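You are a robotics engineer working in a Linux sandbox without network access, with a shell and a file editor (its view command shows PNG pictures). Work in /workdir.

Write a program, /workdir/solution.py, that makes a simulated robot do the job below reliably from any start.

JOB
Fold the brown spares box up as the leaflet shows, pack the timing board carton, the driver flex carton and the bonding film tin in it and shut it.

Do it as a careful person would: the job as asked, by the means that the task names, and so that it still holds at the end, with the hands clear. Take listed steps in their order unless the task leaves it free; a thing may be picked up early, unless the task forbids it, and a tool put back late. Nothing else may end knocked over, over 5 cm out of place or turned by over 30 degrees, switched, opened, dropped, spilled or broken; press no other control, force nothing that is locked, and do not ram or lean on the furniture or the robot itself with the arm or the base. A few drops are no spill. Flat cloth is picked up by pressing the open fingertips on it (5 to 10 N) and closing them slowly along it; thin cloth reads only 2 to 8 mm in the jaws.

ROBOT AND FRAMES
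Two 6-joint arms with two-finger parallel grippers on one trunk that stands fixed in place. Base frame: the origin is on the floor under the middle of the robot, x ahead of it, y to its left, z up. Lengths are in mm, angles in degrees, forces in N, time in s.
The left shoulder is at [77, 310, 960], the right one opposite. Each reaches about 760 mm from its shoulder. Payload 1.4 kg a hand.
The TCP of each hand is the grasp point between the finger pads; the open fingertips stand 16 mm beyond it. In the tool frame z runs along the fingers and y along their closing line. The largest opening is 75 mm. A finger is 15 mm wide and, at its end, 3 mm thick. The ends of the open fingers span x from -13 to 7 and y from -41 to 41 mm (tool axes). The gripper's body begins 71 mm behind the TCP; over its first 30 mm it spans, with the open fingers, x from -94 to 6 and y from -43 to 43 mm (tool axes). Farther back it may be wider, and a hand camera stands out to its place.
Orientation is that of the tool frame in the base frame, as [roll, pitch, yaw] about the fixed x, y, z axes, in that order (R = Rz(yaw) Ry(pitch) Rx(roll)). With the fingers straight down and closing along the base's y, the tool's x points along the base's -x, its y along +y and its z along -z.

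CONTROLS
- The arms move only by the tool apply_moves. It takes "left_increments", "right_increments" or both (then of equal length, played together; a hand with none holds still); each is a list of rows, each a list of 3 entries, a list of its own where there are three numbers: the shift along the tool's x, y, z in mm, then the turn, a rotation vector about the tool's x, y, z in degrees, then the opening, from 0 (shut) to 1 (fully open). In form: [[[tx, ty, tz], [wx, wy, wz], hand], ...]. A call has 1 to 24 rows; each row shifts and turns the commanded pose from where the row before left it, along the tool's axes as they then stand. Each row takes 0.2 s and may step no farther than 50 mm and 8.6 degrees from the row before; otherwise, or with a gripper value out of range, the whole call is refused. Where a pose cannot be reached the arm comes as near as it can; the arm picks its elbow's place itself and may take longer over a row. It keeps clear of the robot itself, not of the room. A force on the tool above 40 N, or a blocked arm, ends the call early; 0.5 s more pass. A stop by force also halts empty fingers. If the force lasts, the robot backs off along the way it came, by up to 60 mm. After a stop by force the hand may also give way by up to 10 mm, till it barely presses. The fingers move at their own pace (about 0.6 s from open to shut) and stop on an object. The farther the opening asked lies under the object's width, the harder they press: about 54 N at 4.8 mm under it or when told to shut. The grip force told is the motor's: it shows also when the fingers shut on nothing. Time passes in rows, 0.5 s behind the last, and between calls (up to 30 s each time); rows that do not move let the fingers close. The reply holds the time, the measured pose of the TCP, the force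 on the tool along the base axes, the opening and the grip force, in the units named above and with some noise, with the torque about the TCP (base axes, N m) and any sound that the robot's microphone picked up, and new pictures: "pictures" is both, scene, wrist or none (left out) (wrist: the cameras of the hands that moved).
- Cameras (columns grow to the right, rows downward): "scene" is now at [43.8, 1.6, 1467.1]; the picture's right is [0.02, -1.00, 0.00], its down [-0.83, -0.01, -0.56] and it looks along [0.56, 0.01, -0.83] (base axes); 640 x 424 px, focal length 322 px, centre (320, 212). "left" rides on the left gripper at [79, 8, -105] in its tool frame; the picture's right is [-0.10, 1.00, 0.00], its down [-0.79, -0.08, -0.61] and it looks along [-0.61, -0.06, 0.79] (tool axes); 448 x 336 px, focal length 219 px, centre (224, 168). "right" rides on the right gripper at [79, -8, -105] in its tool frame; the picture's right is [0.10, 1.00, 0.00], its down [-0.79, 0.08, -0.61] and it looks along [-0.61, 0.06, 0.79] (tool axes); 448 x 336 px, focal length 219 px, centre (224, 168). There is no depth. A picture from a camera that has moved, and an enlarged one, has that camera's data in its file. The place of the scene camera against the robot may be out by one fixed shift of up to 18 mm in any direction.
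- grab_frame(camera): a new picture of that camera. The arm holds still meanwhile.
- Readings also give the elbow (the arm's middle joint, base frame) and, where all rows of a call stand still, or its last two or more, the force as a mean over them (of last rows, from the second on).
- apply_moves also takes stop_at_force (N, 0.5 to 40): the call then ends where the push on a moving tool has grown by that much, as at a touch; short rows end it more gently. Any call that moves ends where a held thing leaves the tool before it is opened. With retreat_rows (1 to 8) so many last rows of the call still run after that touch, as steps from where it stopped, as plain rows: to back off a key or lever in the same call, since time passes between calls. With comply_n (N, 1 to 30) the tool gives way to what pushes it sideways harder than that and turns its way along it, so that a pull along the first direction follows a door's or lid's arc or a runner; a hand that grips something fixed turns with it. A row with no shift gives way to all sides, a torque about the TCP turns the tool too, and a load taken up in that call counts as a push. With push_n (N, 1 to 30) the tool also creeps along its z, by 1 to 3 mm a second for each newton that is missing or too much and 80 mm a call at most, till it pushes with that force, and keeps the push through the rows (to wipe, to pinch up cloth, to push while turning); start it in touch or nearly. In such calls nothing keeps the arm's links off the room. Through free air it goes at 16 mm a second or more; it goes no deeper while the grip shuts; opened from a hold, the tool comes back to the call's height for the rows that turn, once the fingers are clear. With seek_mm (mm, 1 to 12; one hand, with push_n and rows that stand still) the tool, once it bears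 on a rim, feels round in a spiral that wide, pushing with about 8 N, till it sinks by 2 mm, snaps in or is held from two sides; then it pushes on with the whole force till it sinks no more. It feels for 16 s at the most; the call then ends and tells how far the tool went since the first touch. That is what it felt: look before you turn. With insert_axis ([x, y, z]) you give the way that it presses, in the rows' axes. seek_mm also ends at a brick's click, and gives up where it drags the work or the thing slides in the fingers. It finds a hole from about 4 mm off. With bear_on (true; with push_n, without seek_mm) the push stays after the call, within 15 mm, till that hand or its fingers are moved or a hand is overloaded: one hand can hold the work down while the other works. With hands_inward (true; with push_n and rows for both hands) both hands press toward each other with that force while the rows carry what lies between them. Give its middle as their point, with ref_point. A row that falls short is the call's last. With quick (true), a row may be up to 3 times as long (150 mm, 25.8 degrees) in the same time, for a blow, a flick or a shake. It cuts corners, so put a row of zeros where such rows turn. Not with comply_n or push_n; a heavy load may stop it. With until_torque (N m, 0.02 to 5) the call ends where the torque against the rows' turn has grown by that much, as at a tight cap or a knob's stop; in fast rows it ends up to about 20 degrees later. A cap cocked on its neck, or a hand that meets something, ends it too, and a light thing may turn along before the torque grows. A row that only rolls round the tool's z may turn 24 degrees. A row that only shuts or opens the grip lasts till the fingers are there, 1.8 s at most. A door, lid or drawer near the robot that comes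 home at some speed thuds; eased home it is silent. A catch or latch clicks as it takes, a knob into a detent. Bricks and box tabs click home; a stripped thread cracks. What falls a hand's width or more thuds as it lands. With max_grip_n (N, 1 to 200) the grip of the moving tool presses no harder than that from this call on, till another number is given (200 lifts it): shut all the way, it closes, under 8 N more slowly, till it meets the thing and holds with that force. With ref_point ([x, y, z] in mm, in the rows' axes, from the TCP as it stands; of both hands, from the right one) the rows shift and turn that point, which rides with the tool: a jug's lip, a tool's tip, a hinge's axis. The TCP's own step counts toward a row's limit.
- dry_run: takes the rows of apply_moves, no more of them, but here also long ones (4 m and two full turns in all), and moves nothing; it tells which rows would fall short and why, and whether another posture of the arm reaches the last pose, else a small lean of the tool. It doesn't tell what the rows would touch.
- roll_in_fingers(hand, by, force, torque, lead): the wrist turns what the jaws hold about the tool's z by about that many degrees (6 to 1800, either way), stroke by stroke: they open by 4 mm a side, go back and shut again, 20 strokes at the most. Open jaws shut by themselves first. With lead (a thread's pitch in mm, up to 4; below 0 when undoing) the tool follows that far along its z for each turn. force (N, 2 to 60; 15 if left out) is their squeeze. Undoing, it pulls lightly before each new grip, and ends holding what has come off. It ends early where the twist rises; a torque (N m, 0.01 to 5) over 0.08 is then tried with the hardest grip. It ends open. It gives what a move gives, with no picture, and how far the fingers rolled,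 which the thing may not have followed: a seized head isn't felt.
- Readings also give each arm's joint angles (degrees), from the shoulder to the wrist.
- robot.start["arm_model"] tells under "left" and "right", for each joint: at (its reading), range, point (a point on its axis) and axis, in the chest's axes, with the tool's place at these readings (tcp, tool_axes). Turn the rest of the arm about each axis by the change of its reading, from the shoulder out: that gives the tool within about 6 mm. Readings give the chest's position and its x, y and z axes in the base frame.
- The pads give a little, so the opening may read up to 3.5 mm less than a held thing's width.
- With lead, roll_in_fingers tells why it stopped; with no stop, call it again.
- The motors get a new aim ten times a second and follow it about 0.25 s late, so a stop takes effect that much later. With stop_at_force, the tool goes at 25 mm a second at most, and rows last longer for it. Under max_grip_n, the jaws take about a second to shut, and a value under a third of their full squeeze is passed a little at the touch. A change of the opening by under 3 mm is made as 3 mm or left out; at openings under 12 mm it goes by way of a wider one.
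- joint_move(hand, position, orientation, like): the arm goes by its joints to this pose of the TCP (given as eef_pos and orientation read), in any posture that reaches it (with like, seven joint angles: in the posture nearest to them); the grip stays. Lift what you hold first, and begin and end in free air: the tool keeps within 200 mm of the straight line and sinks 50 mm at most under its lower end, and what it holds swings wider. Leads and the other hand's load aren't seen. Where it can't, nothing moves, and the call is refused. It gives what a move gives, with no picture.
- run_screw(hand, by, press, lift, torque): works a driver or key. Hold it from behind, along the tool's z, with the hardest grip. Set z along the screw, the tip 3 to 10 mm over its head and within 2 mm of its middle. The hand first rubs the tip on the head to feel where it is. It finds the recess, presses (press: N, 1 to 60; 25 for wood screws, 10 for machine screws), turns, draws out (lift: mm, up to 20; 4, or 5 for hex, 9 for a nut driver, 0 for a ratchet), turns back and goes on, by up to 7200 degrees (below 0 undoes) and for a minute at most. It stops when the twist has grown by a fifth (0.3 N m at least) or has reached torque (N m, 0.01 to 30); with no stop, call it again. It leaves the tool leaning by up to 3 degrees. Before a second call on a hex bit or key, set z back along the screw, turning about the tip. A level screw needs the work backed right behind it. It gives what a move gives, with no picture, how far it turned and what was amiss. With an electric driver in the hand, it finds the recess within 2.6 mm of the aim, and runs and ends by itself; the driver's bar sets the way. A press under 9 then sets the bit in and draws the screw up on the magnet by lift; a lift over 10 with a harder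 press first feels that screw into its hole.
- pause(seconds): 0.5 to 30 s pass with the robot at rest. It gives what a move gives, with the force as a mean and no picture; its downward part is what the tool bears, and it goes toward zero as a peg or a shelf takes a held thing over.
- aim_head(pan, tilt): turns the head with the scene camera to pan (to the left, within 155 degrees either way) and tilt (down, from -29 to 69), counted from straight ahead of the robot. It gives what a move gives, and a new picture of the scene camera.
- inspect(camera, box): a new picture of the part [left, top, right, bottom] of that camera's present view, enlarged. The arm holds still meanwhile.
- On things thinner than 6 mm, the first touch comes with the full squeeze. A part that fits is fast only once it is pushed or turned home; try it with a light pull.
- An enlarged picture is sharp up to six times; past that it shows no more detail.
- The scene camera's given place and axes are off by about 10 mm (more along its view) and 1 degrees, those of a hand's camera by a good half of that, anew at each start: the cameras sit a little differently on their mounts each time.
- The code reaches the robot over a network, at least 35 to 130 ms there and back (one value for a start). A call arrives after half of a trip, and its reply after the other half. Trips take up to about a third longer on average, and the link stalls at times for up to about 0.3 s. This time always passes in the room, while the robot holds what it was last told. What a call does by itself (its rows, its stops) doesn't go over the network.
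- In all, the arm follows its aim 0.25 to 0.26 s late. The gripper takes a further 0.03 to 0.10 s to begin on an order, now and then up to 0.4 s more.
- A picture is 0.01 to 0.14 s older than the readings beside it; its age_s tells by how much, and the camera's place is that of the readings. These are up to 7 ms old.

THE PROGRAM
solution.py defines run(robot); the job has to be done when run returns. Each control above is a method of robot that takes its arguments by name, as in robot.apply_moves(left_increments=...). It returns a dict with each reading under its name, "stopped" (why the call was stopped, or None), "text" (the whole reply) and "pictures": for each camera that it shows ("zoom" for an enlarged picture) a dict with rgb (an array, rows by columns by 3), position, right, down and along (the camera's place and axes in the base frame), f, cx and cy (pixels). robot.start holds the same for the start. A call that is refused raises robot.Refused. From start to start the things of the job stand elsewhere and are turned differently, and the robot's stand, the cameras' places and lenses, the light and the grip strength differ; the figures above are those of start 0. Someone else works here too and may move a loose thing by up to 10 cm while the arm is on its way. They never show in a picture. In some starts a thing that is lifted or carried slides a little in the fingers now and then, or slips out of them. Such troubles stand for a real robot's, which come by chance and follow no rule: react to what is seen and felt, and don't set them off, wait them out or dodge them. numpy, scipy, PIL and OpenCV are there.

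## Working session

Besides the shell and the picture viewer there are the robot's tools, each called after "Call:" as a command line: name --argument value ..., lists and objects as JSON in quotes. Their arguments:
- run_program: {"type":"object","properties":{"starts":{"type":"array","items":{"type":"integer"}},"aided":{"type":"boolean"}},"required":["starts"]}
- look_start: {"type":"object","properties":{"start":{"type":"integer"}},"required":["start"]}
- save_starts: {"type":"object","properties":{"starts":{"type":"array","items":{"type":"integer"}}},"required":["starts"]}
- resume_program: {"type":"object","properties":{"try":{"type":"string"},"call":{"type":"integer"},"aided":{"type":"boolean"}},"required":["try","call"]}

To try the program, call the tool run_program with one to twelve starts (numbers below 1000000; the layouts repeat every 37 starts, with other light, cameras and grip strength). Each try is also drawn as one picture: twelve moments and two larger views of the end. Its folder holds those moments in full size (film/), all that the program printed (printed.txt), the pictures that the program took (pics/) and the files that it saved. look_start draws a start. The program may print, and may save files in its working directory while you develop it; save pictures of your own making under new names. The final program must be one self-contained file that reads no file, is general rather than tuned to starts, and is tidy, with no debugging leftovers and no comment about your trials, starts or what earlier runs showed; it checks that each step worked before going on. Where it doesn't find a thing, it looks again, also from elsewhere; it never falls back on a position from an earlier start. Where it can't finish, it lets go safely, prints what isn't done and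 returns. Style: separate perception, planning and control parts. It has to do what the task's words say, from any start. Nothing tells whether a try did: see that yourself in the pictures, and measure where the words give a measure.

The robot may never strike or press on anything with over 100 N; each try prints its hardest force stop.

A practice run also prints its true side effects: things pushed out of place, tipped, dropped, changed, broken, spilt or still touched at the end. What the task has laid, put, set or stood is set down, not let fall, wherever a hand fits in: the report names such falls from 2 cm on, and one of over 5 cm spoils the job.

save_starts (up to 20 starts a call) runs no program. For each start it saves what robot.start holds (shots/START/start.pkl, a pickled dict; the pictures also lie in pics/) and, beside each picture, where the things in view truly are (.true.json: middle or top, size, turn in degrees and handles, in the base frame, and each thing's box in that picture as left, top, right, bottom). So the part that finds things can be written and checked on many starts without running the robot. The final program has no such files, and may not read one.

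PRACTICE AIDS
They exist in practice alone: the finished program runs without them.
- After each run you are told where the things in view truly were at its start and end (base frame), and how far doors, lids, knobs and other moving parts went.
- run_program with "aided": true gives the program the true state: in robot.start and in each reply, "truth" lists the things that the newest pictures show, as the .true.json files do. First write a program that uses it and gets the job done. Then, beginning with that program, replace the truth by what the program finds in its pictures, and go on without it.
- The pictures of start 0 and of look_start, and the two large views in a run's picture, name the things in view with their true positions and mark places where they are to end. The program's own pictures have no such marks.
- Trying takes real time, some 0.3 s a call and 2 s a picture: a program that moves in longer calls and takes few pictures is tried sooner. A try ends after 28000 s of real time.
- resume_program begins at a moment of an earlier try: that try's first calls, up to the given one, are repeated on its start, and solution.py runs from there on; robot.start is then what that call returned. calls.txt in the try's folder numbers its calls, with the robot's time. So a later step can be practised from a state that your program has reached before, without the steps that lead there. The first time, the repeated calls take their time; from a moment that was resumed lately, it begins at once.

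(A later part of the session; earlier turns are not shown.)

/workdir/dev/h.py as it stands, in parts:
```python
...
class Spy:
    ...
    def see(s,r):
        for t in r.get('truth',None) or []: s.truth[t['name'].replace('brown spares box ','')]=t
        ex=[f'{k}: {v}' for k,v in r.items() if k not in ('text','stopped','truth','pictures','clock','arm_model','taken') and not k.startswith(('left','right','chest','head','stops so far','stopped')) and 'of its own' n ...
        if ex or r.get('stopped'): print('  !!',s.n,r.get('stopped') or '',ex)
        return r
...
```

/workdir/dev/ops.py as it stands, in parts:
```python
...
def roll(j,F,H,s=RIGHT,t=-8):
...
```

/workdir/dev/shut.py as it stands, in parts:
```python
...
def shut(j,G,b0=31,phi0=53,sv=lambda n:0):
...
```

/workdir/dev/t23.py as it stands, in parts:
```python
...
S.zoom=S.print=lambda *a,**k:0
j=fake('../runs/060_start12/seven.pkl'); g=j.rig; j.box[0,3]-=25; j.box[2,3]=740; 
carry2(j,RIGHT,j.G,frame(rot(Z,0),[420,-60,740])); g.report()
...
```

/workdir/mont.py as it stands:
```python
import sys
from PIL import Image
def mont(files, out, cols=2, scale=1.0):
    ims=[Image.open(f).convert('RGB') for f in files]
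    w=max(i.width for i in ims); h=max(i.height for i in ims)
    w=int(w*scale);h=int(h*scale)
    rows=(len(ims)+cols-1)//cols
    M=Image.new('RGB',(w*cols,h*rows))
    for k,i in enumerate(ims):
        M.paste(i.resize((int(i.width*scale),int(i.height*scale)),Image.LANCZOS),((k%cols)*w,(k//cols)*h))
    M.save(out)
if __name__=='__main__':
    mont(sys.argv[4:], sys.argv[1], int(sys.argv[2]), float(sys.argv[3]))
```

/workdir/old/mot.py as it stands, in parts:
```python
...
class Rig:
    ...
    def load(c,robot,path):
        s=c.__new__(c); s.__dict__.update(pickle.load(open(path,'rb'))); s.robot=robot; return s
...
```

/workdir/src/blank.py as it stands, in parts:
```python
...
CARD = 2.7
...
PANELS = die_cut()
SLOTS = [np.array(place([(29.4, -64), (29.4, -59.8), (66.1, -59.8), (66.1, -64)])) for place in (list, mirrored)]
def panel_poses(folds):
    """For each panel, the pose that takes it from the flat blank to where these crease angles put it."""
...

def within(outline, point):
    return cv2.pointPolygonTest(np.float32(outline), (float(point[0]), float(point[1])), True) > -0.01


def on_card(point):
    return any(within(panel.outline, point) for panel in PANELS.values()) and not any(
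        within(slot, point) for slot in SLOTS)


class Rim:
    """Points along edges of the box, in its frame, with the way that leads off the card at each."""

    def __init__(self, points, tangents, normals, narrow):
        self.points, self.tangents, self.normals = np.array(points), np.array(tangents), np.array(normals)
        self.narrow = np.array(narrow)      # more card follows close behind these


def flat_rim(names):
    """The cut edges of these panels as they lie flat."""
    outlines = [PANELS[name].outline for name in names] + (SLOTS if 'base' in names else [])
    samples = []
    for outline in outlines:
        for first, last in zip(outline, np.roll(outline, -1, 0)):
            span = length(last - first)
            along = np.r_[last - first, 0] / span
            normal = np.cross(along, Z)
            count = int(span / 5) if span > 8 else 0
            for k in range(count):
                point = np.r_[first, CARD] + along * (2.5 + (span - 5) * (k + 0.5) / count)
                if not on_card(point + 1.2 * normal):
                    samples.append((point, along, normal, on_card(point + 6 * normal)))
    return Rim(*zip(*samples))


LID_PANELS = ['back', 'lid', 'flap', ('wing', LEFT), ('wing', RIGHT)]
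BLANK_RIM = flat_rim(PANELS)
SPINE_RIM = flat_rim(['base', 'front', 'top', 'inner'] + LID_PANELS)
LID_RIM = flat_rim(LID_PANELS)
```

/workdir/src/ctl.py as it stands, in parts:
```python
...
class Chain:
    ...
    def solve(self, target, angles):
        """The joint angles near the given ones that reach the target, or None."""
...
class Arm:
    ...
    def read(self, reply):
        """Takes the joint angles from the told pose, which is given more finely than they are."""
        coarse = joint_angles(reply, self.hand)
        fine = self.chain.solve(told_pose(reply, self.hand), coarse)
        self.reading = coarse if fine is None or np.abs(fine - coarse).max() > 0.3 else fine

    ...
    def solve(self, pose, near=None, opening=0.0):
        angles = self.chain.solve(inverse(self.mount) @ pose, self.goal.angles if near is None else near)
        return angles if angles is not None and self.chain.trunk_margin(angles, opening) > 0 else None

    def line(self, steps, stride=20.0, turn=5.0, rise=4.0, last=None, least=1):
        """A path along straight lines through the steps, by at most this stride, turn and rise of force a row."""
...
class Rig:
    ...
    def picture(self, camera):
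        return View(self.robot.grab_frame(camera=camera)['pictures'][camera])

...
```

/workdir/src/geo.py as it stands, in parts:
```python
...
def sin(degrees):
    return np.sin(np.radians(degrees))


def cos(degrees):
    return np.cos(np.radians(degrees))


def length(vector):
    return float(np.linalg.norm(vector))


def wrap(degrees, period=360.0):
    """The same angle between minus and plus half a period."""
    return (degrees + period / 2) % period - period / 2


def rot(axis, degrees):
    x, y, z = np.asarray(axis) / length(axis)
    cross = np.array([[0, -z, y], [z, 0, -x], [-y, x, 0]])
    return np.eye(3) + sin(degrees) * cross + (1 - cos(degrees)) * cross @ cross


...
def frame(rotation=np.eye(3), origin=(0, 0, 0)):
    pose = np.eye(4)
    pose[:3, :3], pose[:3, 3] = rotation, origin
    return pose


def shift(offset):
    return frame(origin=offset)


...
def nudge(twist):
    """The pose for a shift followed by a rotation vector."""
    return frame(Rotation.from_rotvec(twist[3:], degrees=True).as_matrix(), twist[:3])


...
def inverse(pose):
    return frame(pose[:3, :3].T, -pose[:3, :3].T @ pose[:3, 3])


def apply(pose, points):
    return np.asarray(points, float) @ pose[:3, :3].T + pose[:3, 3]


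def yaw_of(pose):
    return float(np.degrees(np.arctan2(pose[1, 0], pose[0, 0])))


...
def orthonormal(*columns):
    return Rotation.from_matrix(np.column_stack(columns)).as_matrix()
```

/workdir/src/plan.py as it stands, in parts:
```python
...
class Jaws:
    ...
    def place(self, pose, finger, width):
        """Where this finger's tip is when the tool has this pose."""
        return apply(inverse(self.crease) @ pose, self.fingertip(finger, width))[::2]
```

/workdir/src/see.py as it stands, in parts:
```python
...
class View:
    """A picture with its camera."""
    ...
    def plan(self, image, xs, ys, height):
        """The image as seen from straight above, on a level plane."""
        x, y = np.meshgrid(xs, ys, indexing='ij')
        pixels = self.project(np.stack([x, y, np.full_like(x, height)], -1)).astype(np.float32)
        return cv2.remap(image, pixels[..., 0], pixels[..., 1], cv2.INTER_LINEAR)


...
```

Call:
resume_program --try "062_start12" --call 298 --aided true

```text
start 12: the program ran to its end; ended at 740 s after 18 calls; force stops 0; side effects: none; picture: runs/064_start12/film.png
truly, at the start (base frame, mm): brown spares box middle [407.0, 56.0, 741.0], turned -94.0 degrees; timing board carton middle [461.0, 271.0, 749.0], turned -92.0 degrees; brown spares box inside top [408.0, 56.0, 743.0], turned -94.0 degrees; driver flex carton middle [341.0, -255.0, 749.0], turned -70.0 degrees; bonding film tin middle [511.0, -257.0, 749.0], turned -98.0 degrees; brown spares box front wall middle [315.0, 63.0, 741.0], turned to -0.0 degrees (shut 90.0, open 0.0); brown spares box wall top middle [289.0, 65.0, 741.0], turned to -0.0 degrees (shut 90.0, open 0.0); brown spares box inner wall middle [264.0, 66.0, 741.0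], turned to 0.0 degrees (shut 90.0, open 0.0); brown spares box left front ear middle [321.0, 172.0, 741.0], turned to -0.0 degrees (shut 90.0, open 0.0); brown spares box left side middle [415.0, 165.0, 741.0], turned to 0.0 degrees (shut 90.0, open 0.0); brown spares box right front ear middle [304.0, -46.0, 741.0], turned to -0.0 degrees (shut 90.0, open 0.0); brown spares box right side middle [398.0, -53.0, 741.0], turned to 0.0 degrees (shut 90.0, open 0.0); brown spares box back wall middle [498.0, 49.0, 741.0], turned to -0.0 degrees (shut 90.0, open 0.0); brown spares box left back ear middle [506.0, 158.0, 741.0], turned to 0.0 degrees (shut 90.0, open 0.0); brown spares box right back ear middle [489.0, -60.0, 741.0], turned to 0.0 degrees (shut 90.0, open 0.0); brown spares box lid middle [584.0, 43.0, 741.0], turned to 0.0 degrees (shut 90.0, open 0.0)
truly, at the end (base frame, mm): timing board carton middle [461.0, 271.0, 749.0], turned -92.0 degrees; brown spares box inside top [435.0, -71.0, 743.0], turned -5.0 degrees; driver flex carton middle [341.0, -255.0, 749.0], turned -70.0 degrees; bonding film tin middle [511.0, -257.0, 749.0], turned -98.0 degrees; brown spares box wall top middle [429.0, -138.0, 787.0], turned to 87.7 degrees (shut 90.0, open 0.0); brown spares box front wall middle [429.0, -141.0, 764.0], turned to 89.4 degrees (shut 90.0, open 0.0); brown spares box inner wall middle [430.0, -134.0, 765.0], turned to 91.4 degrees (shut 90.0, open 0.0); brown spares box lid flap middle [430.0, -130.0, 764.0], turned to 84.9 degrees (shut 90.0, open 0.0); brown spares box left side middle [349.0, -65.0, 764.0], turned to 90.9 degrees (shut 90.0, open 0.0); brown spares box left lid wing middle [354.0, -60.0, 767.0], turned to 90.3 degrees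 (shut 90.0, open 0.0)
truly, parts that move: brown spares box front wall turns from 90 (shut) to 0 (open) degrees: -0 at the start, -0 to 90.2 on the way, 89.4 at the end; brown spares box wall top turns from 90 (shut) to 0 (open) degrees: -0 at the start, -0 to 87.9 on the way, 87.7 at the end; brown spares box inner wall turns from 90 (shut) to 0 (open) degrees: 0 at the start, 0 to 91.4 on the way, 91.4 at the end; brown spares box left front ear turns from 90 (shut) to 0 (open) degrees: -0 at the start, -0 to -0 on the way, -0 at the end; brown spares box left side turns from 90 (shut) to 0 (open) degrees: 0 at the start, 0 to 91 on the way, 90.9 at the end; brown spares box right front ear turns from 90 (shut) to 0 (open) degrees: -0 at the start, -0 to -0 on the way, -0 at the end; brown spares box right side turns from 90 (shut) to 0 (open) degrees: 0 at the start, 0 to 89.5 on the way, 89.5 at the end; brown spares box back wall turns from 90 (shut) to 0 (open) degrees: -0 at the start, -0 to 90.6 on the way, 87.3 at the end
  ready [-50.2  64.9] [40.7 56.4] [-0.5 -2.2] [ 0.3 -0.2] f=89 top=88 inner=91 Lfear=90 Lside=91 Rfear=90 Rside=89 b=90 Lbear=90 Rbear=90 lid=67 Llidwing=90 Rlidwing=90 lidflap=49 [435. -75. 741.  -7.   0.] (143, (4, 4))
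  tucked [-48.5  63.6] [ 3.3 32.3] [-6.8 -4.2] [ 7.4 -0.9] b=85 lid=75 lidflap=100 [435. -73. 741.  -6.   0.] (63, (4, 4))
  in [-53.1  47.9] [ 1.3 28. ] [-5.1 -4.6] [ 5.7 -0.6] b=90 lid=87 lidflap=93 [437. -71. 741.  -5.   0.] (71, (4, 4))
  free [-52.5  47. ] [26. 38.] [-1.  -2.3] [-0.2  1.3] b=88 lid=91 lidflap=89 [437. -72. 741.  -5.   0.] (131, (4, 4))
  left off [-41.6  95.3] [26. 38.] [-0.4  0.2] [-0.6  1.1] b=87 lid=91 lidflap=88 [437. -72. 741.  -5.   0.] (143, (4, 4))
  10 s [-41.1  94.8] [26.4 38.4] [1.  0.6] [0.5 0.8] b=87 lid=91 lidflap=88 [437. -72. 741.  -5.   0.] (143, (4, 4))
  left on [-49.6  43.5] [26.6 38.6] [-2.5 -2.3] [-0.6  0.9] b=87 lid=95 lidflap=85 [435. -72. 741.  -5.   0.] (133, (4, 4))
  pressed [-50.1  43.6] [-2.  48.7] [-1.6 -1.7] [  1.2 -15. ] b=87 lid=95 lidflap=85 [435. -73. 741.  -5.   0.] (90, (1, 1))
  off [-35.7 111.2] [23.9 97.3] [ 1.8 -0.5] [-0.4 -0.4] b=87 lid=95 lidflap=85 [435. -72. 741.  -5.   0.] (138, (4, 4))
{'back wall': 87.3, 'lid': 94.7, 'lid flap': 84.9}
{'back wall': 87.3, 'lid': 94.7, 'lid flap': 84.9}
{'back wall': 87.3, 'lid': 94.7, 'lid flap': 84.9}
f=89 top=88 inner=91 Lfear=90 Lside=91 Rfear=90 Rside=90 b=87 Lbear=89 Rbear=89 lid=95 Llidwing=90 Rlidwing=90 lidflap=85
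```

```bash
cd /workdir
grep -l "save('std')\|save('sides')\|save('set')" dev/e*.py; cat dev/e9.py; for f in $(grep -l "save('std')\|save('sides')\|save('set')" dev/e*.py | tail -3); do echo "# $f"; cat $f; done; cat runs/037_start12/printed.txt | cut -c1-150 | tail -22;  cat runs/048_start12/printed.txt | cut -c1-150 | tail -22
```

```text
dev/e10.py
dev/e12.py
dev/e13.py
dev/e14.py
dev/e15.py
dev/e16.py
dev/e9.py
from h import *
def run(robot):
    j=begin(robot); t=time.time(); g=j.rig
    j.park(LEFT,RIGHT); g.synchronise(LEFT); g.synchronise(RIGHT); j.find_blank(); print(j.box[:3,3],yaw_of(j.box),tbox())
    for s in (LEFT,RIGHT):
        j.calibrate(s); j.park(s)
    save('cal')
    j.drag(frame(rot(Z,-90),[395,0,j.table])); print(j.box[:3,3],yaw_of(j.box)); print(j.find_again(BLANK_RIM),j.box[:3,3],yaw_of(j.box),tbox())
    save('std')
# dev/e15.py
from ops import *
def run(robot):
    j=begin(robot,'021_start12/std'); g=j.rig
    look(j)
    for side in SIDES:
        lift(j,('side',side),0,45.2); look(j)
        bend(j,('side',side),0,45.2,142,frame(rot(Z,-90),[380 if side==LEFT else 410,0,j.table])); look(j)
    zoom('sides'); save('sides')
    for side in SIDES:
        for name in ('front ear','back ear'):
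            ear(j,name,side); look(j)
    zoom('ears'); save('ears')
# dev/e16.py
from ops import *
def run(robot):
    j=begin(robot,'021_start12/std'); g=j.rig
    for side in SIDES:
        fold(j,side,('side',side),45.2,(-side*45,0)); look(j)
    zoom('sides'); save('sides')
# dev/e9.py
from h import *
def run(robot):
    j=begin(robot); t=time.time(); g=j.rig
    j.park(LEFT,RIGHT); g.synchronise(LEFT); g.synchronise(RIGHT); j.find_blank(); print(j.box[:3,3],yaw_of(j.box),tbox())
    for s in (LEFT,RIGHT):
        j.calibrate(s); j.park(s)
    save('cal')
    j.drag(frame(rot(Z,-90),[395,0,j.table])); print(j.box[:3,3],yaw_of(j.box)); print(j.find_again(BLANK_RIM),j.box[:3,3],yaw_of(j.box),tbox())
    save('std')
  closed [49.3 -0.9] tilt -2 w 67.8 F [ -0.   -1.2 -12.7]  [394.  25. -92.   0.]
  lifted [36.8 29.5] tilt 25 w 59.1 F [ -3.3   1.1 -22.5] Lside=40 [394.  24. -92.   0.]
  ready [55.8  0.3] tilt -30 w 43.2 F [ 0.7 -2.  -1.1] Lside=16 [394.  23. -92.   0.]
  touch [31.8  2. ] tilt -32 w 42.6 F [-4.3 -1.1  0.2] Lside=26 [394.  23. -92.   0.]
  scooped [ 9.7 21.2] tilt -11 w 42.6 F [-5.2 -3.  -0.9] Lside=76 [394.  23. -92.   0.]
  upright [ 1.2 22.4] tilt 3 w 42.6 F [-6.8 -3.7 -0.5] Lside=94 [394.  23. -92.   0.]
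  over [-15.1  17.9] tilt -1 w 42.9 F [-6.4  2.1 -2.8] Lfear=-2 Lside=136 Lbear=-2 [394.  23. -92.   0.]
  off [30.  58.5] tilt -10 w 42.3 F [ 0.2 -0.3  0.7] Lfear=-1 Lside=69 Lbear=-1 [394.  23. -92.   0.]
look 0.82 [408.6  26.1] -93.0 Lfear=-1 Lside=69 Lbear=-1 [394.  23. -92.   0.]
  choice 13.2 (1, -1, 0)
  choice 14.0 (-1, 90, 30)
  down [50.   0.6] tilt -3 w 74.7 F [  5.3   0.5 -11.6] Lfear=-1 Lside=69 Lbear=-1 [394.  23. -92.   0.]
  closed [46.5  0.5] tilt -2 w 63.9 F [  0.5   0.9 -14.2] Lfear=-1 Lside=69 Lbear=-1 [394.  21. -92.   0.]
  lifted [34.2 26.6] tilt 27 w 48.3 F [ -2.5  -2.3 -22.5] Lfear=-1 Lside=69 Rside=33 Lbear=-1 [394.  25. -92.   0.]
  ready [55.2  3.4] tilt -30 w 42.0 F [-0.2  0.2 -0.4] Lfear=-1 Lside=69 Rside=15 Lbear=-1 [394.  28. -93.   0.]
  touch [30.7  1.9] tilt -33 w 42.3 F [-4.1  0.5  0.2] Lfear=-1 Lside=69 Rside=18 Lbear=-1 [394.  27. -93.   0.]
  scooped [20.5 22.1] tilt -9 w 42.6 F [-7.3  2.  -2.5] Lfear=-1 Lside=69 Rside=55 Lbear=-1 [394.  28. -93.   0.]
  upright [-4.2 28.7] tilt 2 w 42.3 F [-6.1  2.6 -2.2] Lfear=-1 Lside=69 Rside=92 Lbear=-1 [394.  28. -93.   0.]
  over [-25.3  23.9] tilt -3 w 42.6 F [-6.9 -0.3 -2. ] Lfear=-1 Lside=69 Rfear=-3 Rside=136 Lbear=-1 Rbear=-3 [394.  28. -93.   0.]
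  off [30.9 59.3] tilt -10 w 42.0 F [ 1.6 -1.8  0.1] Lfear=-1 Lside=69 Rfear=-1 Rside=70 Lbear=-1 Rbear=-1 [394.  28. -93.   0.]
look 0.80 [409.1  30.3] -93.3 Lfear=-1 Lside=69 Rfear=-1 Rside=70 Lbear=-1 Rbear=-1 [394.  27. -93.   0.]
saved sides call 101
back ear 1 -20 155
  pinched 30.6 
  top 2.4 b=-1 Rbear=155 lid=1 [356.  -2. 742. -90.   0.]
  off Rbear=80 [356.  -2. 742. -90.   0.]
front ear 1 10 160
Traceback (most recent call last):
  File "/workdir/dev/e22.py", line 7, in run
    H=lid_hold(j,-s); hold(j,-s,H,-12*Z); ears2(j,s,-22); unhold(j,-s,H); j.park(*SIDES)
                                          ~~~~~^^^^^^^^^
  File "/workdir/dev/ops.py", line 158, in ears2
    g.move(s,E(p0,70,off=off,r=30),stride=10); g.move(s,E(p0,30,r=33),E(p0,0),stride=8,max_grip_n=25); g.move(s,Step()); print('  pinched',g.width(s),
    ~~~~~~^^^^^^^^^^^^^^^^^^^^^^^^^^^^^^^^^^^
  File "/workdir/src/ctl.py", line 278, in move
    self.play({side: self.arms[side].line(steps, stride, turn)}, **options)
    ~~~~~~~~~^^^^^^^^^^^^^^^^^^^^^^^^^^^^^^^^^^^^^^^^^^^^^^^^^^^^^^^^^^^^^^
  File "/workdir/src/ctl.py", line 275, in play
    raise Trouble('a move was stopped: ' + (reply['stopped'] or 'out of reach'))
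geo.Trouble: a move was stopped: out of reach
```

```bash
cd /workdir; python3 mont.py tmp/m.png 5 0.56 $(for i in $(seq 0 19); do ls shots/$i/pics/*scene.png | head -1; done); python3 - <<'EOT'
import json,glob
S={}
for i in range(20):
    d=json.load(open(glob.glob(f'/workdir/shots/{i}/pics/*scene*.true.json')[0]))
    for t in d['things']:
        if 'spares box ' not in t['name']: S.setdefault(t['name'],set()).add(tuple(t['size']))
print(S)
EOT
```

```text
{'brown spares box': {(173.0, 138.0, 3.0)}, 'timing board carton': {(92.0, 46.0, 18.0)}, 'driver flex carton': {(50.0, 46.0, 18.0)}, 'bonding film tin': {(46.0, 46.0, 18.0)}}
```

View /workdir/tmp/m.png

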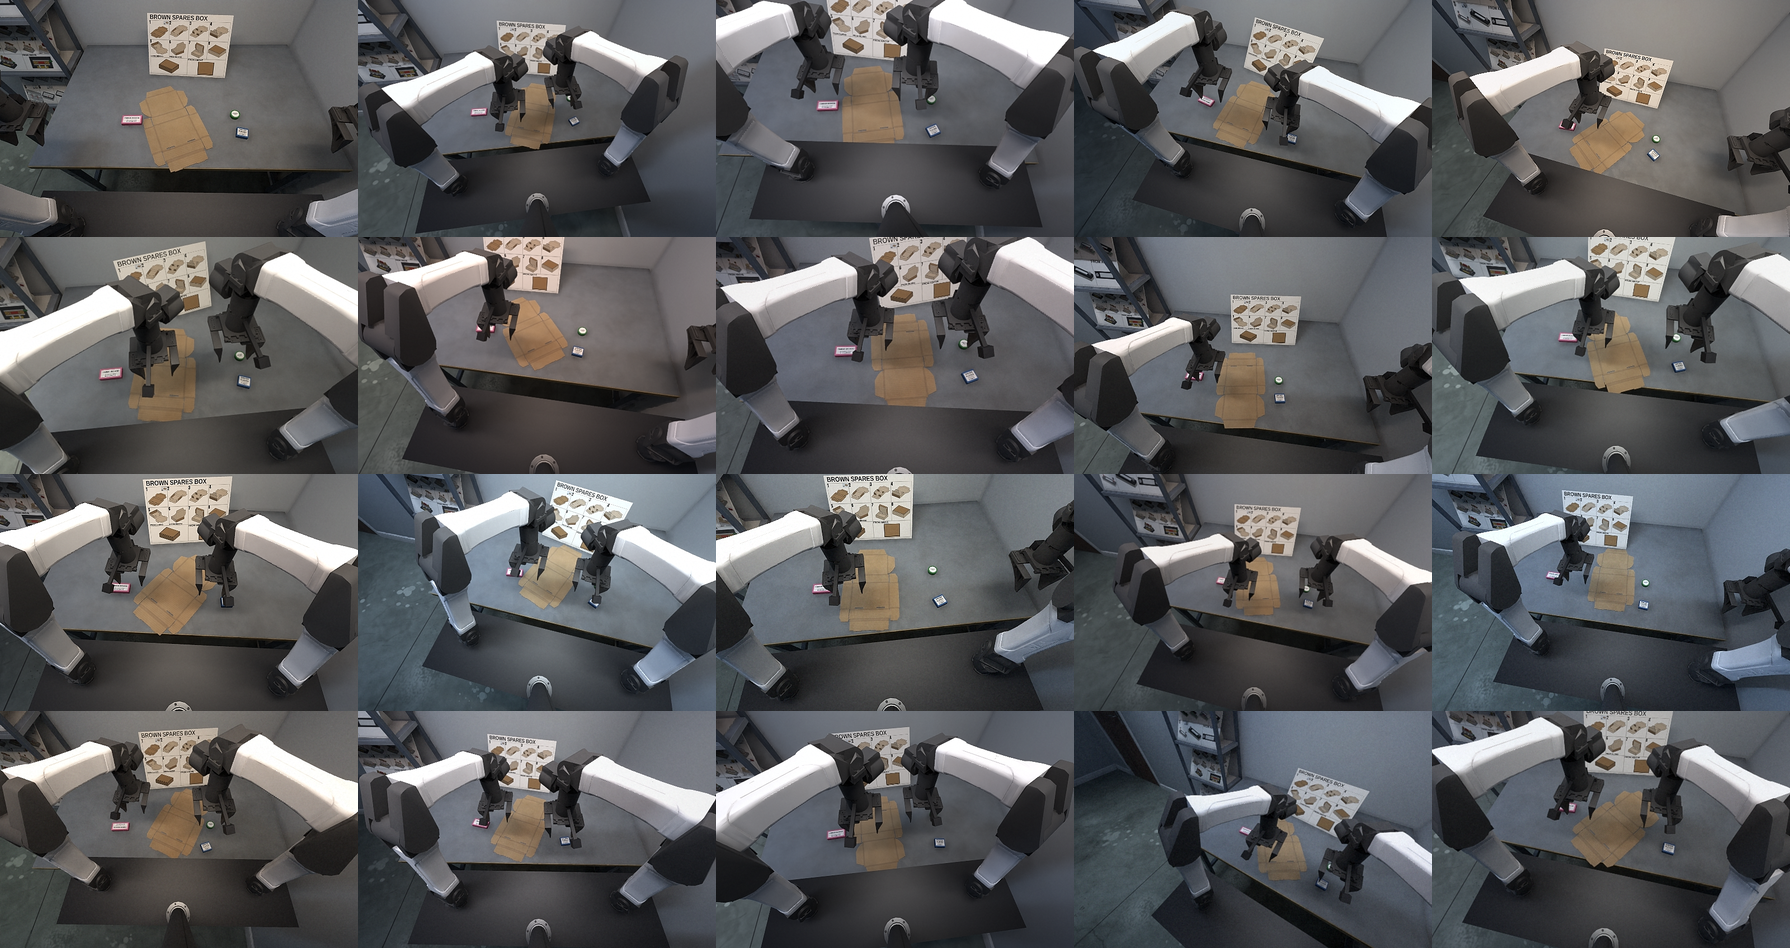

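```bash
cd /workdir; ls runs | awk -F_ '{print $2}' | sort | uniq -c | tr '\n' ' '; cat > dev/t25.py <<'EOT'
from h import *
import json,glob
tiles=[]
for i in range(20):
    st=pickle.load(open(f'../shots/{i}/start.pkl','rb')); v=View(st['pictures']['scene'])
    xs=np.arange(960,80,-3.0); ys=np.arange(560,-560,-3.0)
    im=v.plan(v.rgb,xs,ys,740).copy()
    for x in range(100,1000,100): cv2.line(im,(0,int((960-x)/3)),(12 if x%500 else 30,int((960-x)/3)),(255,255,0),1)
    cv2.putText(im,str(i),(330,20),0,.7,(255,255,0),2)
    tiles.append(im)
M=np.vstack([np.hstack(tiles[r*5:r*5+5]) for r in range(4)]); cv2.imwrite('../tmp/m.png',M[...,::-1])
EOT
cd dev; python3 t25.py
```

```text
      5 start0      58 start12       2 start14 
```

View /workdir/tmp/m.png

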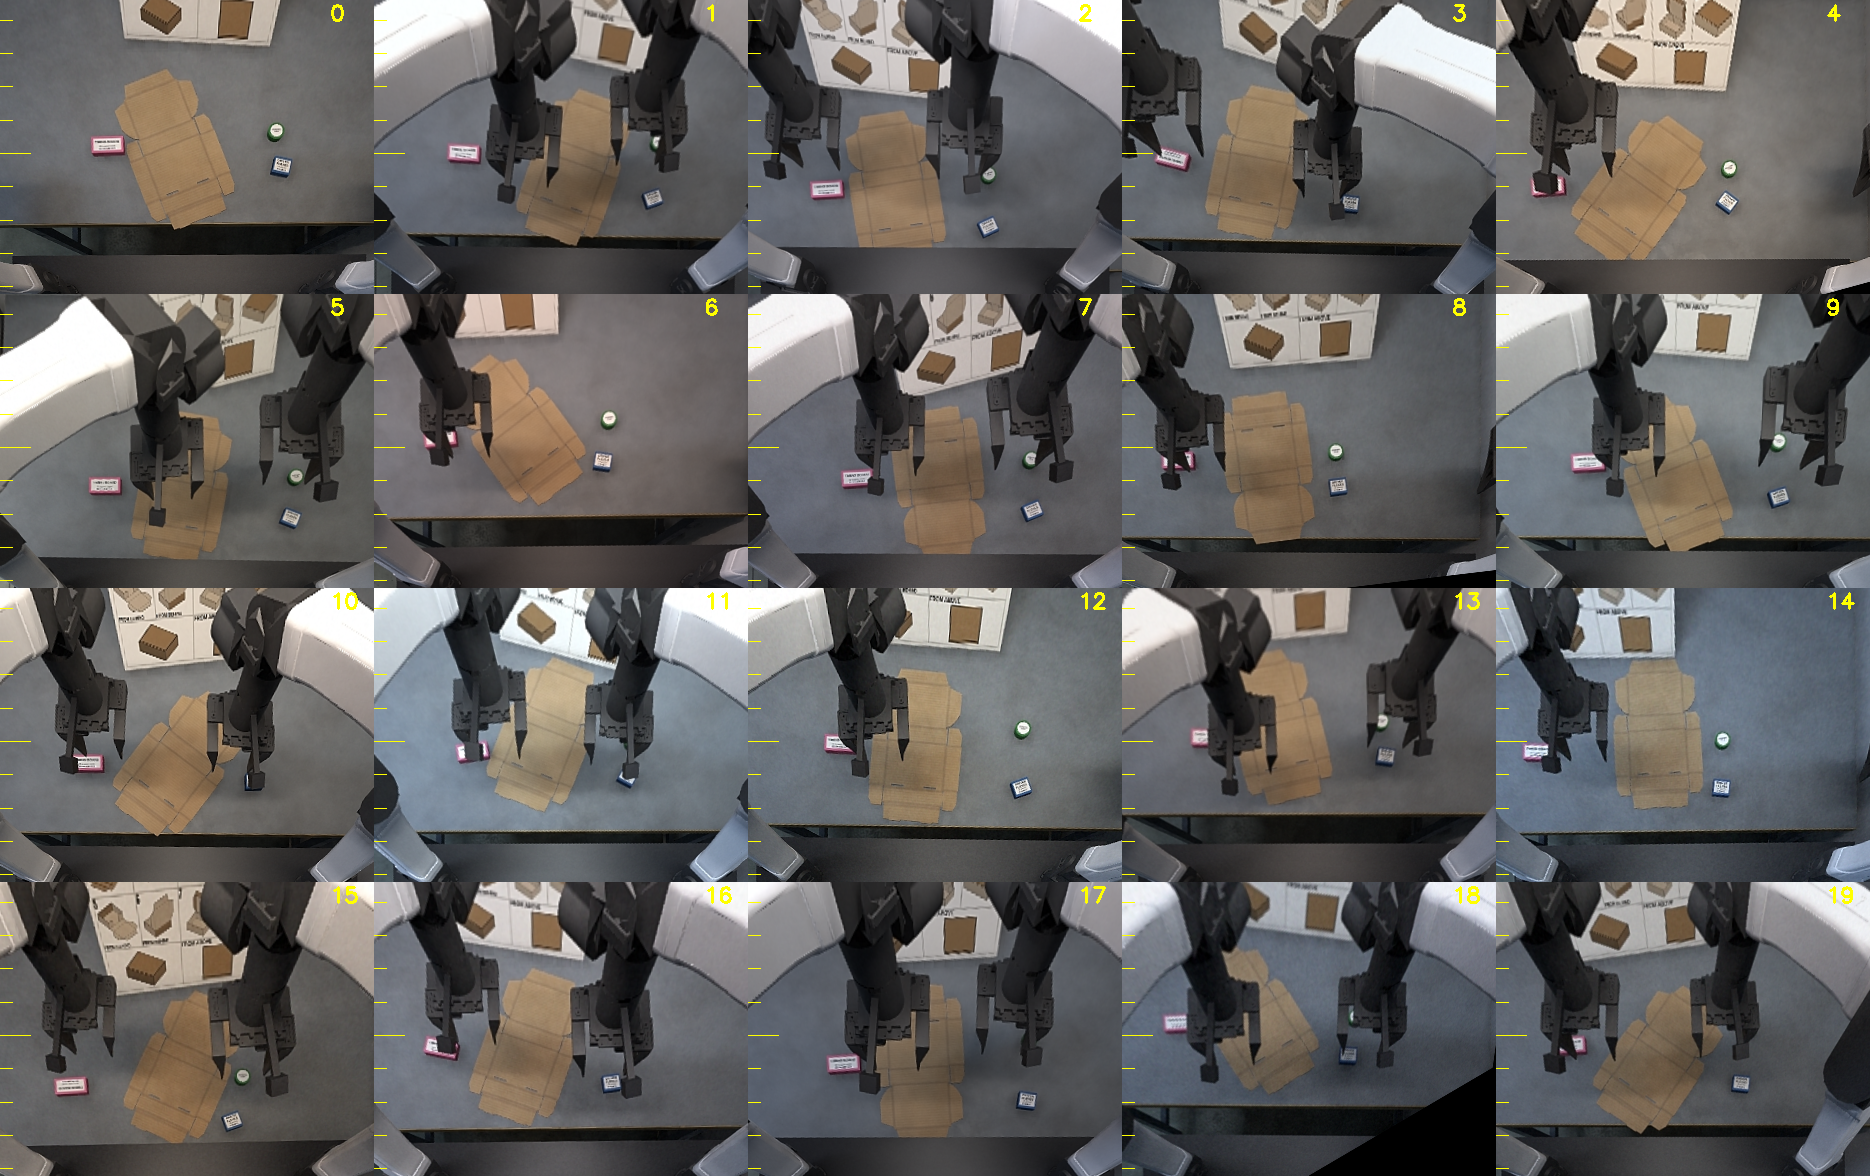

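```bash
cd /workdir/dev; cat > t26.py <<'EOT'
from h import *
import json,glob
for i in (0,4,6,8,14,15,18):
    st=pickle.load(open(f'../shots/{i}/start.pkl','rb')); v=View(st['pictures']['scene'])
    d=json.load(open(glob.glob(f'../shots/{i}/pics/*scene*.true.json')[0]))
    c=np.log(cv2.GaussianBlur(v.rgb.astype(np.float32),(0,0),0.8)+8); ch=np.dstack([c[...,0]-c[...,1],c[...,2]-c[...,1]]); lit=v.rgb[...,1]>45; ch-=np.median(ch[lit],axis=0)
    o=[]
    for t in d['things']:
        if 'spares box ' in t['name']: continue
        key=[k for k in t if 'box' in k or 'pic' in k][0]; l,tp,r,b=map(int,t[key]); P=ch[tp:b+1,l:r+1].reshape(-1,2); n=np.linalg.norm(P,axis=1); Q=P[n>np.percentile(n,75)]
        o.append('%s %s'%(t['name'][:6],np.round(np.median(Q,0),2).tolist().__repr__()[:48]))
        o[-1]='%s (%.2f %.2f)'%(t['name'][:6],*np.median(Q,0))
    print(i,o,st['pictures']['scene']['position'].__repr__()[:30],round(v.focal))
EOT
python3 t26.py; ls ../runs/0{37,48,52,55,56,60,62,63,64}_start12/v_*.pkl | sed 's/..\/runs\///; s/_start12\/v//; s/.pkl//' | tr '\n' ' '; python3 -c "
import pickle,sys; sys.path.insert(0,'/workdir/dev'); from h import *
v,b,t,p=pickle.load(open('../runs/060_start12/v_end.pkl','rb')); print(list(t))"
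```

```text
0 ['brown  (0.20 -0.29)', 'timing (0.53 0.20)', 'driver (-0.24 0.27)', 'bondin (-0.39 -0.42)'] array([  43.8,    1.6, 1467.1] 322
4 ['brown  (0.19 -0.29)', 'timing (0.40 0.16)', 'driver (-0.12 0.15)', 'bondin (-0.28 -0.33)'] array([  41.3,   23.8, 1467.9] 244
6 ['brown  (0.22 -0.30)', 'timing (0.42 0.16)', 'driver (-0.10 0.17)', 'bondin (-0.29 -0.32)'] array([  32.6,   12. , 1457.8] 300
8 ['brown  (0.23 -0.30)', 'timing (0.42 0.16)', 'driver (-0.18 0.21)', 'bondin (-0.26 -0.29)'] array([  50.5,   11.4, 1475.4] 271
14 ['brown  (0.24 -0.30)', 'timing (0.28 0.12)', 'driver (-0.12 0.18)', 'bondin (-0.27 -0.26)'] array([  32.8,   12.7, 1458. ] 255
15 ['brown  (0.21 -0.29)', 'timing (0.47 0.18)', 'driver (-0.11 0.17)', 'bondin (-0.25 -0.24)'] array([  26.6,    2.4, 1452.5] 246
18 ['brown  (0.20 -0.27)', 'timing (0.31 0.11)', 'driver (-0.12 0.20)', 'bondin (-0.21 -0.21)'] array([  38.8,   49.7, 1476.9] 260
037_sides 052_down 052_flat 052_lifted 052_tray 055_hard 055_tray 056_above 056_pressed 056_tray 060_end 060_flap 060_lifted 060_up6 060_wing-1 060_wing1 062_64 062_down 062_end 062_stop 062_tucked 063_down 063_end 063_in 063_tucked 064_end 064_in 064_pressed 064_tucked ['brown spares box', 'timing board carton', 'inside', 'driver flex carton', 'bonding film tin', 'front wall', 'wall top', 'inner wall', 'left front ear', 'left side', 'right front ear', 'right side', 'back wall', 'left back ear', 'right back ear', 'lid', 'left lid wing', 'right lid wing', 'lid flap']ls: cannot access '../runs/048_start12/v_*.pkl': No such file or directory
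```

```bash
cd /workdir; cp -r src old/src_v1; cp -r dev old/dev_v1; mkdir -p src2; cp src/*.py src2/; cd src2; python3 - <<'EOT'
s=open('blank.py').read()
i=s.index('def within(outline, point):')
s=s[:i]+'''def on_card(point):
    def within(outline):
        return cv2.pointPolygonTest(np.float32(outline), (float(point[0]), float(point[1])), True) > -0.01
    return any(within(panel.outline) for panel in PANELS.values()) and not any(map(within, SLOTS))


def edge_points(outline):
    """Points 5 mm apart along an outline, and its direction at each."""
    samples = []
    for first, last in zip(outline, np.roll(outline, -1, 0)):
        span = length(last - first)
        along = np.r_[last - first, 0] / span
        count = int(span / 5) if span > 8 else 0
        samples += [(np.r_[first, 0] + along * (2.5 + (span - 5) * (k + 0.5) / count), along) for k in range(count)]
    return np.array(samples).transpose(1, 0, 2)


def flat_rim():
    """Points along the cut edges of the flat blank, their directions, and the ways that lead off the card."""
    outlines = [panel.outline for panel in PANELS.values()] + SLOTS
    points, tangents = np.hstack([edge_points(outline) for outline in outlines])
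    normals = np.cross(tangents, Z)
    cut = [not on_card(point) for point in points + 1.2 * normals]
    return points[cut] + Z * CARD, tangents[cut], normals[cut]


RIM, RIM_TANGENTS, RIM_NORMALS = flat_rim()
RIM_SLITS = np.array([on_card(point) for point in RIM + 6 * RIM_NORMALS])
EDGES = {name: edge_points(panel.outline) for name, panel in PANELS.items()}
CORNERS = {name: np.array([[*corner, z] for z in (0, CARD) for corner in panel.outline])
           for name, panel in PANELS.items()}


def panel_corners(box, folds):
    return [apply(box @ pose, CORNERS[name]) for name, pose in panel_poses(folds).items()]


def panel_edges(box, folds, along=0.0):
    """Points along all edges of all panels, on both faces; each moved on by so much along its edge."""
    return np.vstack([apply(box @ pose, EDGES[name][0] + along * EDGES[name][1] + Z * face)
                      for name, pose in panel_poses(folds).items() for face in (0, CARD)])


class Item:
    """A thing to be packed. Its frame lies under its middle, with x along its length."""

    HEIGHT = 18.0

    def __init__(self, name, hue, size, berth, round_=False):
        self.name = name
        self.hue = hue              # direction of its colour in the plane of log red/green and log blue/green
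        self.size = size
        self.berth = berth          # its place in the box
        self.round = round_
        if round_:
            outline = np.array([[cos(angle), sin(angle)] for angle in range(0, 360, 10)])
        else:
            outline = np.array([[1, 1], [-1, 1], [-1, -1], [1, -1]])
        self.corners = np.array([[*corner, z] for z in (0, self.HEIGHT) for corner in outline * size / 2])
        self.radius = float(np.linalg.norm(self.corners[:, :2], axis=1).max())


ITEMS = [Item('timing board carton', 21, (92, 46), (-46, 2)),
         Item('driver flex carton', 125, (50, 46), (38, 28)),
         Item('bonding film tin', -134, (46, 46), (38, -26), round_=True)]
'''
open('blank.py','w').write(s)
s=open('geo.py').read()
s=s.replace('''def shift(offset):''','''def level(x, y, z, yaw):
    return frame(rot(Z, yaw), [x, y, z])


def shift(offset):''')
open('geo.py','w').write(s)
EOT
cat > see.py <<'EOT'
from blank import *

# =============================================================================
# Perception
# =============================================================================

CARD_HUE = -54


def log_colours(rgb):
    """Each pixel's log red/green and log blue/green."""
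    logs = np.log(cv2.GaussianBlur(np.float32(rgb), (0, 0), 0.8) + 8)
    return logs[..., ::2] - logs[..., 1:2]


def colour_cast(picture):
    """The colour that grey has for this camera."""
    rgb = np.asarray(picture['rgb'])
    return np.median(log_colours(rgb)[rgb[..., 1] > np.percentile(rgb[..., 1], 30)], axis=0)


def sample(image, pixels, outside=np.nan):
    return ndimage.map_coordinates(image, [pixels[..., 1], pixels[..., 0]], order=1, cval=outside)


class View:
    """A picture with its camera."""

    def __init__(self, picture, cast=0.0):
        self.rgb = np.asarray(picture['rgb'])
        self.focal = picture['f']
        self.centre = np.array([picture['cx'], picture['cy']]) - 0.5
        self.pose = frame(orthonormal(picture['right'], picture['down'], picture['along']), picture['position'])
        self.colours = log_colours(self.rgb) - cast
        self.brown = cv2.GaussianBlur(np.float32(self.rgb[..., 0]) - self.rgb[..., 2], (0, 0), 0.7)
        self.card = np.float32(self.tint(CARD_HUE, 0.8) > 0.15)
        dark = ndimage.binary_opening((self.rgb.max(2) < 70) & (self.card == 0), iterations=3)
        self.robot = np.float32(ndimage.binary_dilation(dark, iterations=4))

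    def tint(self, hue, strictness=1.2):
        """How strongly each pixel has this hue."""
        along, across = self.colours @ [cos(hue), sin(hue)], self.colours @ [-sin(hue), cos(hue)]
        return np.float32(along - strictness * np.abs(across))

    def project(self, points, camera=None):
        seen = apply(inverse(self.pose if camera is None else camera), points)
        return self.centre + self.focal * seen[..., :2] / np.maximum(seen[..., 2:], 1)

    def plan(self, image, xs, ys, height, outside=0.0):
        """The image as seen from straight above, on a level plane."""
        x, y = np.meshgrid(xs, ys, indexing='ij')
        pixels = np.float32(self.project(np.stack([x, y, np.full_like(x, height)], -1)))
        return cv2.remap(image, pixels[..., 0], pixels[..., 1], cv2.INTER_LINEAR, borderValue=outside)

    def behind(self, points, height):
        """The places of a level plane that these points hide."""
        eye = self.pose[:3, 3]
        return eye + (points - eye) * (height - eye[2]) / (points[:, 2:] - eye[2])

    def silhouette(self, box, folds):
        return filled(self.rgb.shape[:2], [self.project(corners) for corners in panel_corners(box, folds)])


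def filled(shape, point_sets):
    """A mask with the convex hulls of the point sets, given as columns and rows."""
    mask = np.zeros(shape, np.uint8)
    for points in point_sets:
        cv2.fillConvexPoly(mask, cv2.convexHull(np.int32(np.round(points * 16))), 1, shift=4)
    return np.float32(mask)


def search_box(view, guess, folds, turns):
    """The box's pose, turned from the guess by one of these angles, that covers the most of the card's colour."""
    cell, reach, height = 5.0, 380.0, guess[2, 3]
    xs, ys = np.arange(-200, 1100, cell), np.arange(-900, 900, cell)
    card = view.plan(view.card, xs, ys, height)
    size = int(2 * reach / cell) + 1
    best = (-np.inf, None)
    for turn in turns:
        pose = guess @ frame(rot(Z, turn))
        shadows = [view.behind(corners, height) - pose[:3, 3] for corners in panel_corners(pose, folds)]
        shape = filled((size, size), [(shadow[:, 1::-1] + reach) / cell for shadow in shadows])
        cover = cv2.matchTemplate(card - 0.3, shape, cv2.TM_CCORR)
        row, column = np.unravel_index(cover.argmax(), cover.shape)
        if cover.max() > best[0]:
            best = (cover.max(), frame(pose[:3, :3], [xs[row] + reach, ys[column] + reach, height]))
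    return best[1]


def across(pixels, further):
    """Unit vectors square to the ways from some pixels to others."""
    ways = further - pixels
    return np.c_[ways[:, 1], -ways[:, 0]] / (np.linalg.norm(ways, axis=1)[:, None] + 1e-9)


def card_ends(view, pixels, normals, reach):
    """Where the card ends in the picture, within reach of each pixel along its normal; and which ends were found."""
    offsets = np.arange(-reach - 1, reach + 1.01, 0.5)
    profiles = sample(view.brown, pixels[:, None] + offsets[None, :, None] * normals[:, None])
    drops = np.nan_to_num(profiles[:, :-4] - profiles[:, 4:])
    peak = np.clip(drops.argmax(1), 1, drops.shape[1] - 2)
    before, at, after = (drops[np.arange(len(peak)), peak + k] for k in (-1, 0, 1))
    fine = np.clip(0.5 * (before - after) / np.minimum(before - 2 * at + after, -1e-6), -1, 1)
    ends = pixels + (offsets[peak + 2] + 0.5 * fine)[:, None] * normals
    found = np.isfinite(profiles).all(1) & (at > 8) & (at >= before) & (at >= after)
    return ends, found & (sample(view.robot, ends, 1) < 0.1)


def fit_ends(pixels_for, ends, normals, damping, reach):
    """The change that brings a model's pixels onto the card's ends, its information matrix, and how many then fit."""
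    def misses(change):
        return ((pixels_for(change) - ends) * normals).sum(1)

    change = np.zeros(len(damping))
    for turn in range(8):
        miss = misses(change)
        if turn % 4 == 0:
            slopes = np.array([(misses(change + step) - miss) / 1e-3 for step in np.eye(len(change)) * 1e-3]).T
        weights = 1 / (1 + (miss / max(0.3, 0.5 * reach * 0.7 ** turn)) ** 2) ** 2
        information = slopes.T @ (slopes * weights[:, None]) + np.diag(damping) * (0.001 if reach < 7 else 0.03)
        change -= np.linalg.solve(information, slopes.T @ (weights * miss))
    return change, information, np.abs(misses(change))


def locate_camera(view, box, reaches=(30, 20, 12, 8, 5, 3, 2, 2)):
    """The true pose of the camera from the flat blank in its picture, its covariance, and how many points fit."""
    camera = inverse(box) @ view.pose
    for reach in reaches:
        pixels = view.project(RIM, camera)
        normals = across(pixels, view.project(RIM + RIM_TANGENTS, camera))
        normals *= np.sign((normals * (view.project(RIM + RIM_NORMALS, camera) - pixels)).sum(1))[:, None]
        ends, found = card_ends(view, pixels, normals, reach)
        found &= ~(RIM_SLITS & (reach > 3))
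        if found.sum() < 15:
            return view.pose, None, 0
        twist, information, misses = fit_ends(lambda change: view.project(RIM[found], camera @ nudge(change)),
                                              ends[found], normals[found], [1, 1, 1, 9, 9, 9], reach)
        camera = camera @ nudge(twist)
    return box @ camera, np.linalg.inv(information), int((misses < 1).sum())


def fit_box(view, box, folds, free, reaches):
    """The box's pose and the free creases' angles that fit its outline to the picture; and the share that fits."""
    def changed(change):
        return box @ level(*change[:2], 0, change[2]), {**folds, **{
            name: folds.get(name, 0.0) + angle for name, angle in zip(free, change[3:])}}

    for reach in reaches:
        mask = view.silhouette(box, folds)
        pixels = view.project(panel_edges(box, folds))
        normals = across(pixels, view.project(panel_edges(box, folds, 1.0)))
        normals *= np.where(sample(mask, pixels + 4 * normals, 1) < 0.5, 1, -1)[:, None]
        outer = (sample(mask, pixels + 1.4 * normals, 1) < 0.5) & (sample(mask, pixels + 6 * normals, 1) < 0.5)
        ends, found = card_ends(view, pixels, normals, reach)
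        found &= outer
        if found.sum() < 15:
            return box, folds, 0.0
        change, _, misses = fit_ends(lambda change: view.project(panel_edges(*changed(change))[found]),
                                     ends[found], normals[found], [1, 1, 4] + [300] * len(free), reach)
        box, folds = changed(change)
    return box, folds, float((misses < 1.5).sum() / outer.sum())


def locate_box(view, box, folds, free=()):
    """As fit_box, from a rough pose and with no good guess of the free creases' angles."""
    def overlap(trial):
        return (view.silhouette(box, trial) * (view.card - 0.5) * (1 - view.robot)).sum()

    for reaches in ((16, 8, 4), (8, 5, 3, 2)) if free else ():
        for name in free:
            trials = [{**folds, name: folds.get(name, 0.0) + turn} for turn in sorted(range(-96, 97, 6), key=abs)]
            folds = max((trial for trial in trials if -20 < trial[name] < 110), key=overlap)
        box, folds, _ = fit_box(view, box, folds, free, reaches)
    return fit_box(view, box, folds, free, (3, 2) if free else (16, 12, 8, 5, 3, 2, 2))


def item_candidates(view, item, table, count=3):
    """The places on the table where the picture has the most of the item's colour."""
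    xs, ys = np.arange(170.0, 720, 4), np.arange(-560.0, 560, 4)
    tint = np.maximum(view.plan(view.tint(item.hue), xs, ys, table + Item.HEIGHT / 2), 0) ** 2
    blobs = ndimage.gaussian_filter(tint, 4) - ndimage.gaussian_filter(tint, 12)
    rows, columns = np.nonzero(blobs == ndimage.maximum_filter(blobs, 21))
    order = np.argsort(-blobs[rows, columns])[:count]
    return [np.array([xs[rows[k]], ys[columns[k]], table]) for k in order]


def locate_item(view, item, near):
    """The pose of the item, lying at the height of a place near it, and by how much its outline misfits; or None."""
    tint = view.tint(item.hue)
    labels, count = ndimage.label(ndimage.binary_opening(tint > 0.22))
    if count == 0:
        return None
    sizes = np.bincount(labels.ravel())[1:]
    rows, columns = np.nonzero(labels == 1 + sizes.argmax())
    angles = np.arange(0, 360, 7.5)
    ways = np.array([cos(angles), sin(angles)])
    extents = (np.c_[columns, rows] @ ways).max(0)
    scale = view.focal / length(near - view.pose[:3, 3])

    def misses(place):
        pixels = view.project(apply(level(*place[:2], near[2], place[2]), item.corners))
        return ((pixels @ ways).max(0) - extents) / scale - place[3]

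    fits = [least_squares(misses, [*near[:2], yaw, 0], loss='soft_l1', max_nfev=30)
            for yaw in ([0] if item.round else [0, 45, 90, 135])]
    fit = min(fits, key=lambda each: each.cost)
    misfit = float(np.sqrt(np.mean((fit.fun + fit.x[3]) ** 2)))
    return (level(*fit.x[:2], near[2], fit.x[2]), misfit) if misfit < 8 else None


class Room:
    """The free part of the table: between its near edge and the foot of the leaflet."""

    def __init__(self, view, table):
        xs, ys = np.arange(150.0, 900, 4), np.arange(-400.0, 400, 4)
        light = view.plan(np.log(np.float32(view.rgb[..., 1]) + 8), xs, ys, table, np.nan)
        light[ndimage.binary_dilation(view.plan(view.card, xs, ys, table) > 0.3, iterations=2)] = np.nan
        steps = np.ma.median(np.ma.masked_invalid(light[4:] - light[:-4]), axis=1).filled(0)
        near = xs[4:] < 380
        self.edge = xs[2 + steps[near].argmax()] if steps[near].max() > 0.25 else xs[0]
        grey = np.nanmedian(light[(xs > 400) & (xs < 600)])
        labels, count = ndimage.label(ndimage.binary_opening((light > grey + 0.3) & (xs > 560)[:, None], iterations=2))
        sheet = labels == 1 + np.bincount(labels.ravel(), minlength=2)[1:].argmax()
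        self.leaflet = np.array([[xs[np.argmax(column)], y] for column, y in zip(sheet.T, ys) if column.any()]
                                + [[xs[-1], 0]])
EOT
cd ..; mkdir -p dev2; cat > dev2/t1.py <<'EOT'
import sys; sys.path.insert(0,'/workdir/src2')
from see import *
import pickle,json,glob,time
np.set_printoptions(precision=1,suppress=True,linewidth=200)
for i in range(20):
    st=pickle.load(open(f'../shots/{i}/start.pkl','rb')); p=st['pictures']['scene']; v=View(p,colour_cast(p))
    T={t['name']:t for t in json.load(open(glob.glob(f'../shots/{i}/pics/*scene*.true.json')[0]))['things']}
    key=lambda t:np.array(t.get('middle',t.get('centre')))
    b=search_box(v,level(400,0,740,0),{},range(0,360,3)); R=Room(v,740); o=[]
    for it in ITEMS:
        c=item_candidates(v,it,740)
        o.append('hid' if it.name not in T else [int(length((x-key(T[it.name]))[:2])) for x in c][:2])
    k=R.leaflet[:,0].argmin()
    print(i,(b[:2,3]-key(T['brown spares box'])[:2]).round(),round(wrap(yaw_of(b)-T['brown spares box']['yaw'])),o,'edge',R.edge,'leaf',R.leaflet[k],len(R.leaflet),[tuple(colour_cast(st['pictures'][c]).round(2).tolist()) for c in ()])
EOT
cd dev2; python3 t1.py
```

```text
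0 [18. -3.] 0 [[18, 732], [4, 255], [8, 288]] edge 150.0 leaf [834. -60.] 34 []
1 [ 21. -13.] 1 [[43, 285], [5, 825], [12, 276]] edge 238.0 leaf [658. 388.] 52 []
2 [28.  1.] 0 [[35, 734], [5, 406], [8, 213]] edge 222.0 leaf [674.  84.] 82 []
3 [ 8. -1.] -2 [[42, 222], [17, 473], [273, 271]] edge 150.0 leaf [ 662. -192.] 67 []
4 [-3. 29.] 0 [[9, 64], [41, 341], [34, 268]] edge 178.0 leaf [698.  36.] 76 []
5 [-21.  -7.] -3 [[49, 657], [41, 453], [39, 463]] edge 166.0 leaf [562. 316.] 63 []
6 [ 21. -18.] 0 [[56, 17], [20, 705], [21, 309]] edge 150.0 leaf [834. 220.] 39 []
7 [ -7. -22.] -1 [[26, 611], [21, 829], [23, 517]] edge 186.0 leaf [658. 388.] 43 []
8 [1. 5.] -2 [[33, 285], [22, 555], [20, 284]] edge 150.0 leaf [750.  68.] 44 []
9 [  2. -22.] 0 [[27, 703], [10, 241], [20, 292]] edge 150.0 leaf [706. 388.] 36 []
10 [-13.  -1.] 1 [[38, 466], [30, 257], [317, 530]] edge 206.0 leaf [714. 180.] 77 []
11 [ 3. -6.] 1 [[33, 48], [16, 579], [13, 279]] edge 210.0 leaf [742. -72.] 69 []
12 [23.  4.] -2 [[17, 731], [15, 224], [5, 293]] edge 230.0 leaf [786. -28.] 34 []
13 [ 8. -3.] -2 [[28, 659], [12, 623], [13, 308]] edge 150.0 leaf [ 566. -124.] 76 []
14 [1. 2.] 1 [[31, 808], [18, 243], [16, 284]] edge 150.0 leaf [754. 184.] 38 []
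15 [-14.  15.] 1 [[33, 743], [26, 384], [27, 602]] edge 178.0 leaf [638.  76.] 48 []
16 [-6.  3.] 2 [[32, 562], [20, 564], [332, 310]] edge 150.0 leaf [ 714. -392.] 32 []
17 [12. -5.] 0 [[30, 721], [10, 644], [23, 337]] edge 198.0 leaf [562. 280.] 37 []
18 [ 15. -10.] 0 [[4, 621], [12, 559], [7, 286]] edge 150.0 leaf [562. -76.] 102 []
19 [-2. 29.] 1 [[13, 50], [36, 301], [300, 316]] edge 150.0 leaf [ 686. -392.] 54 []
```

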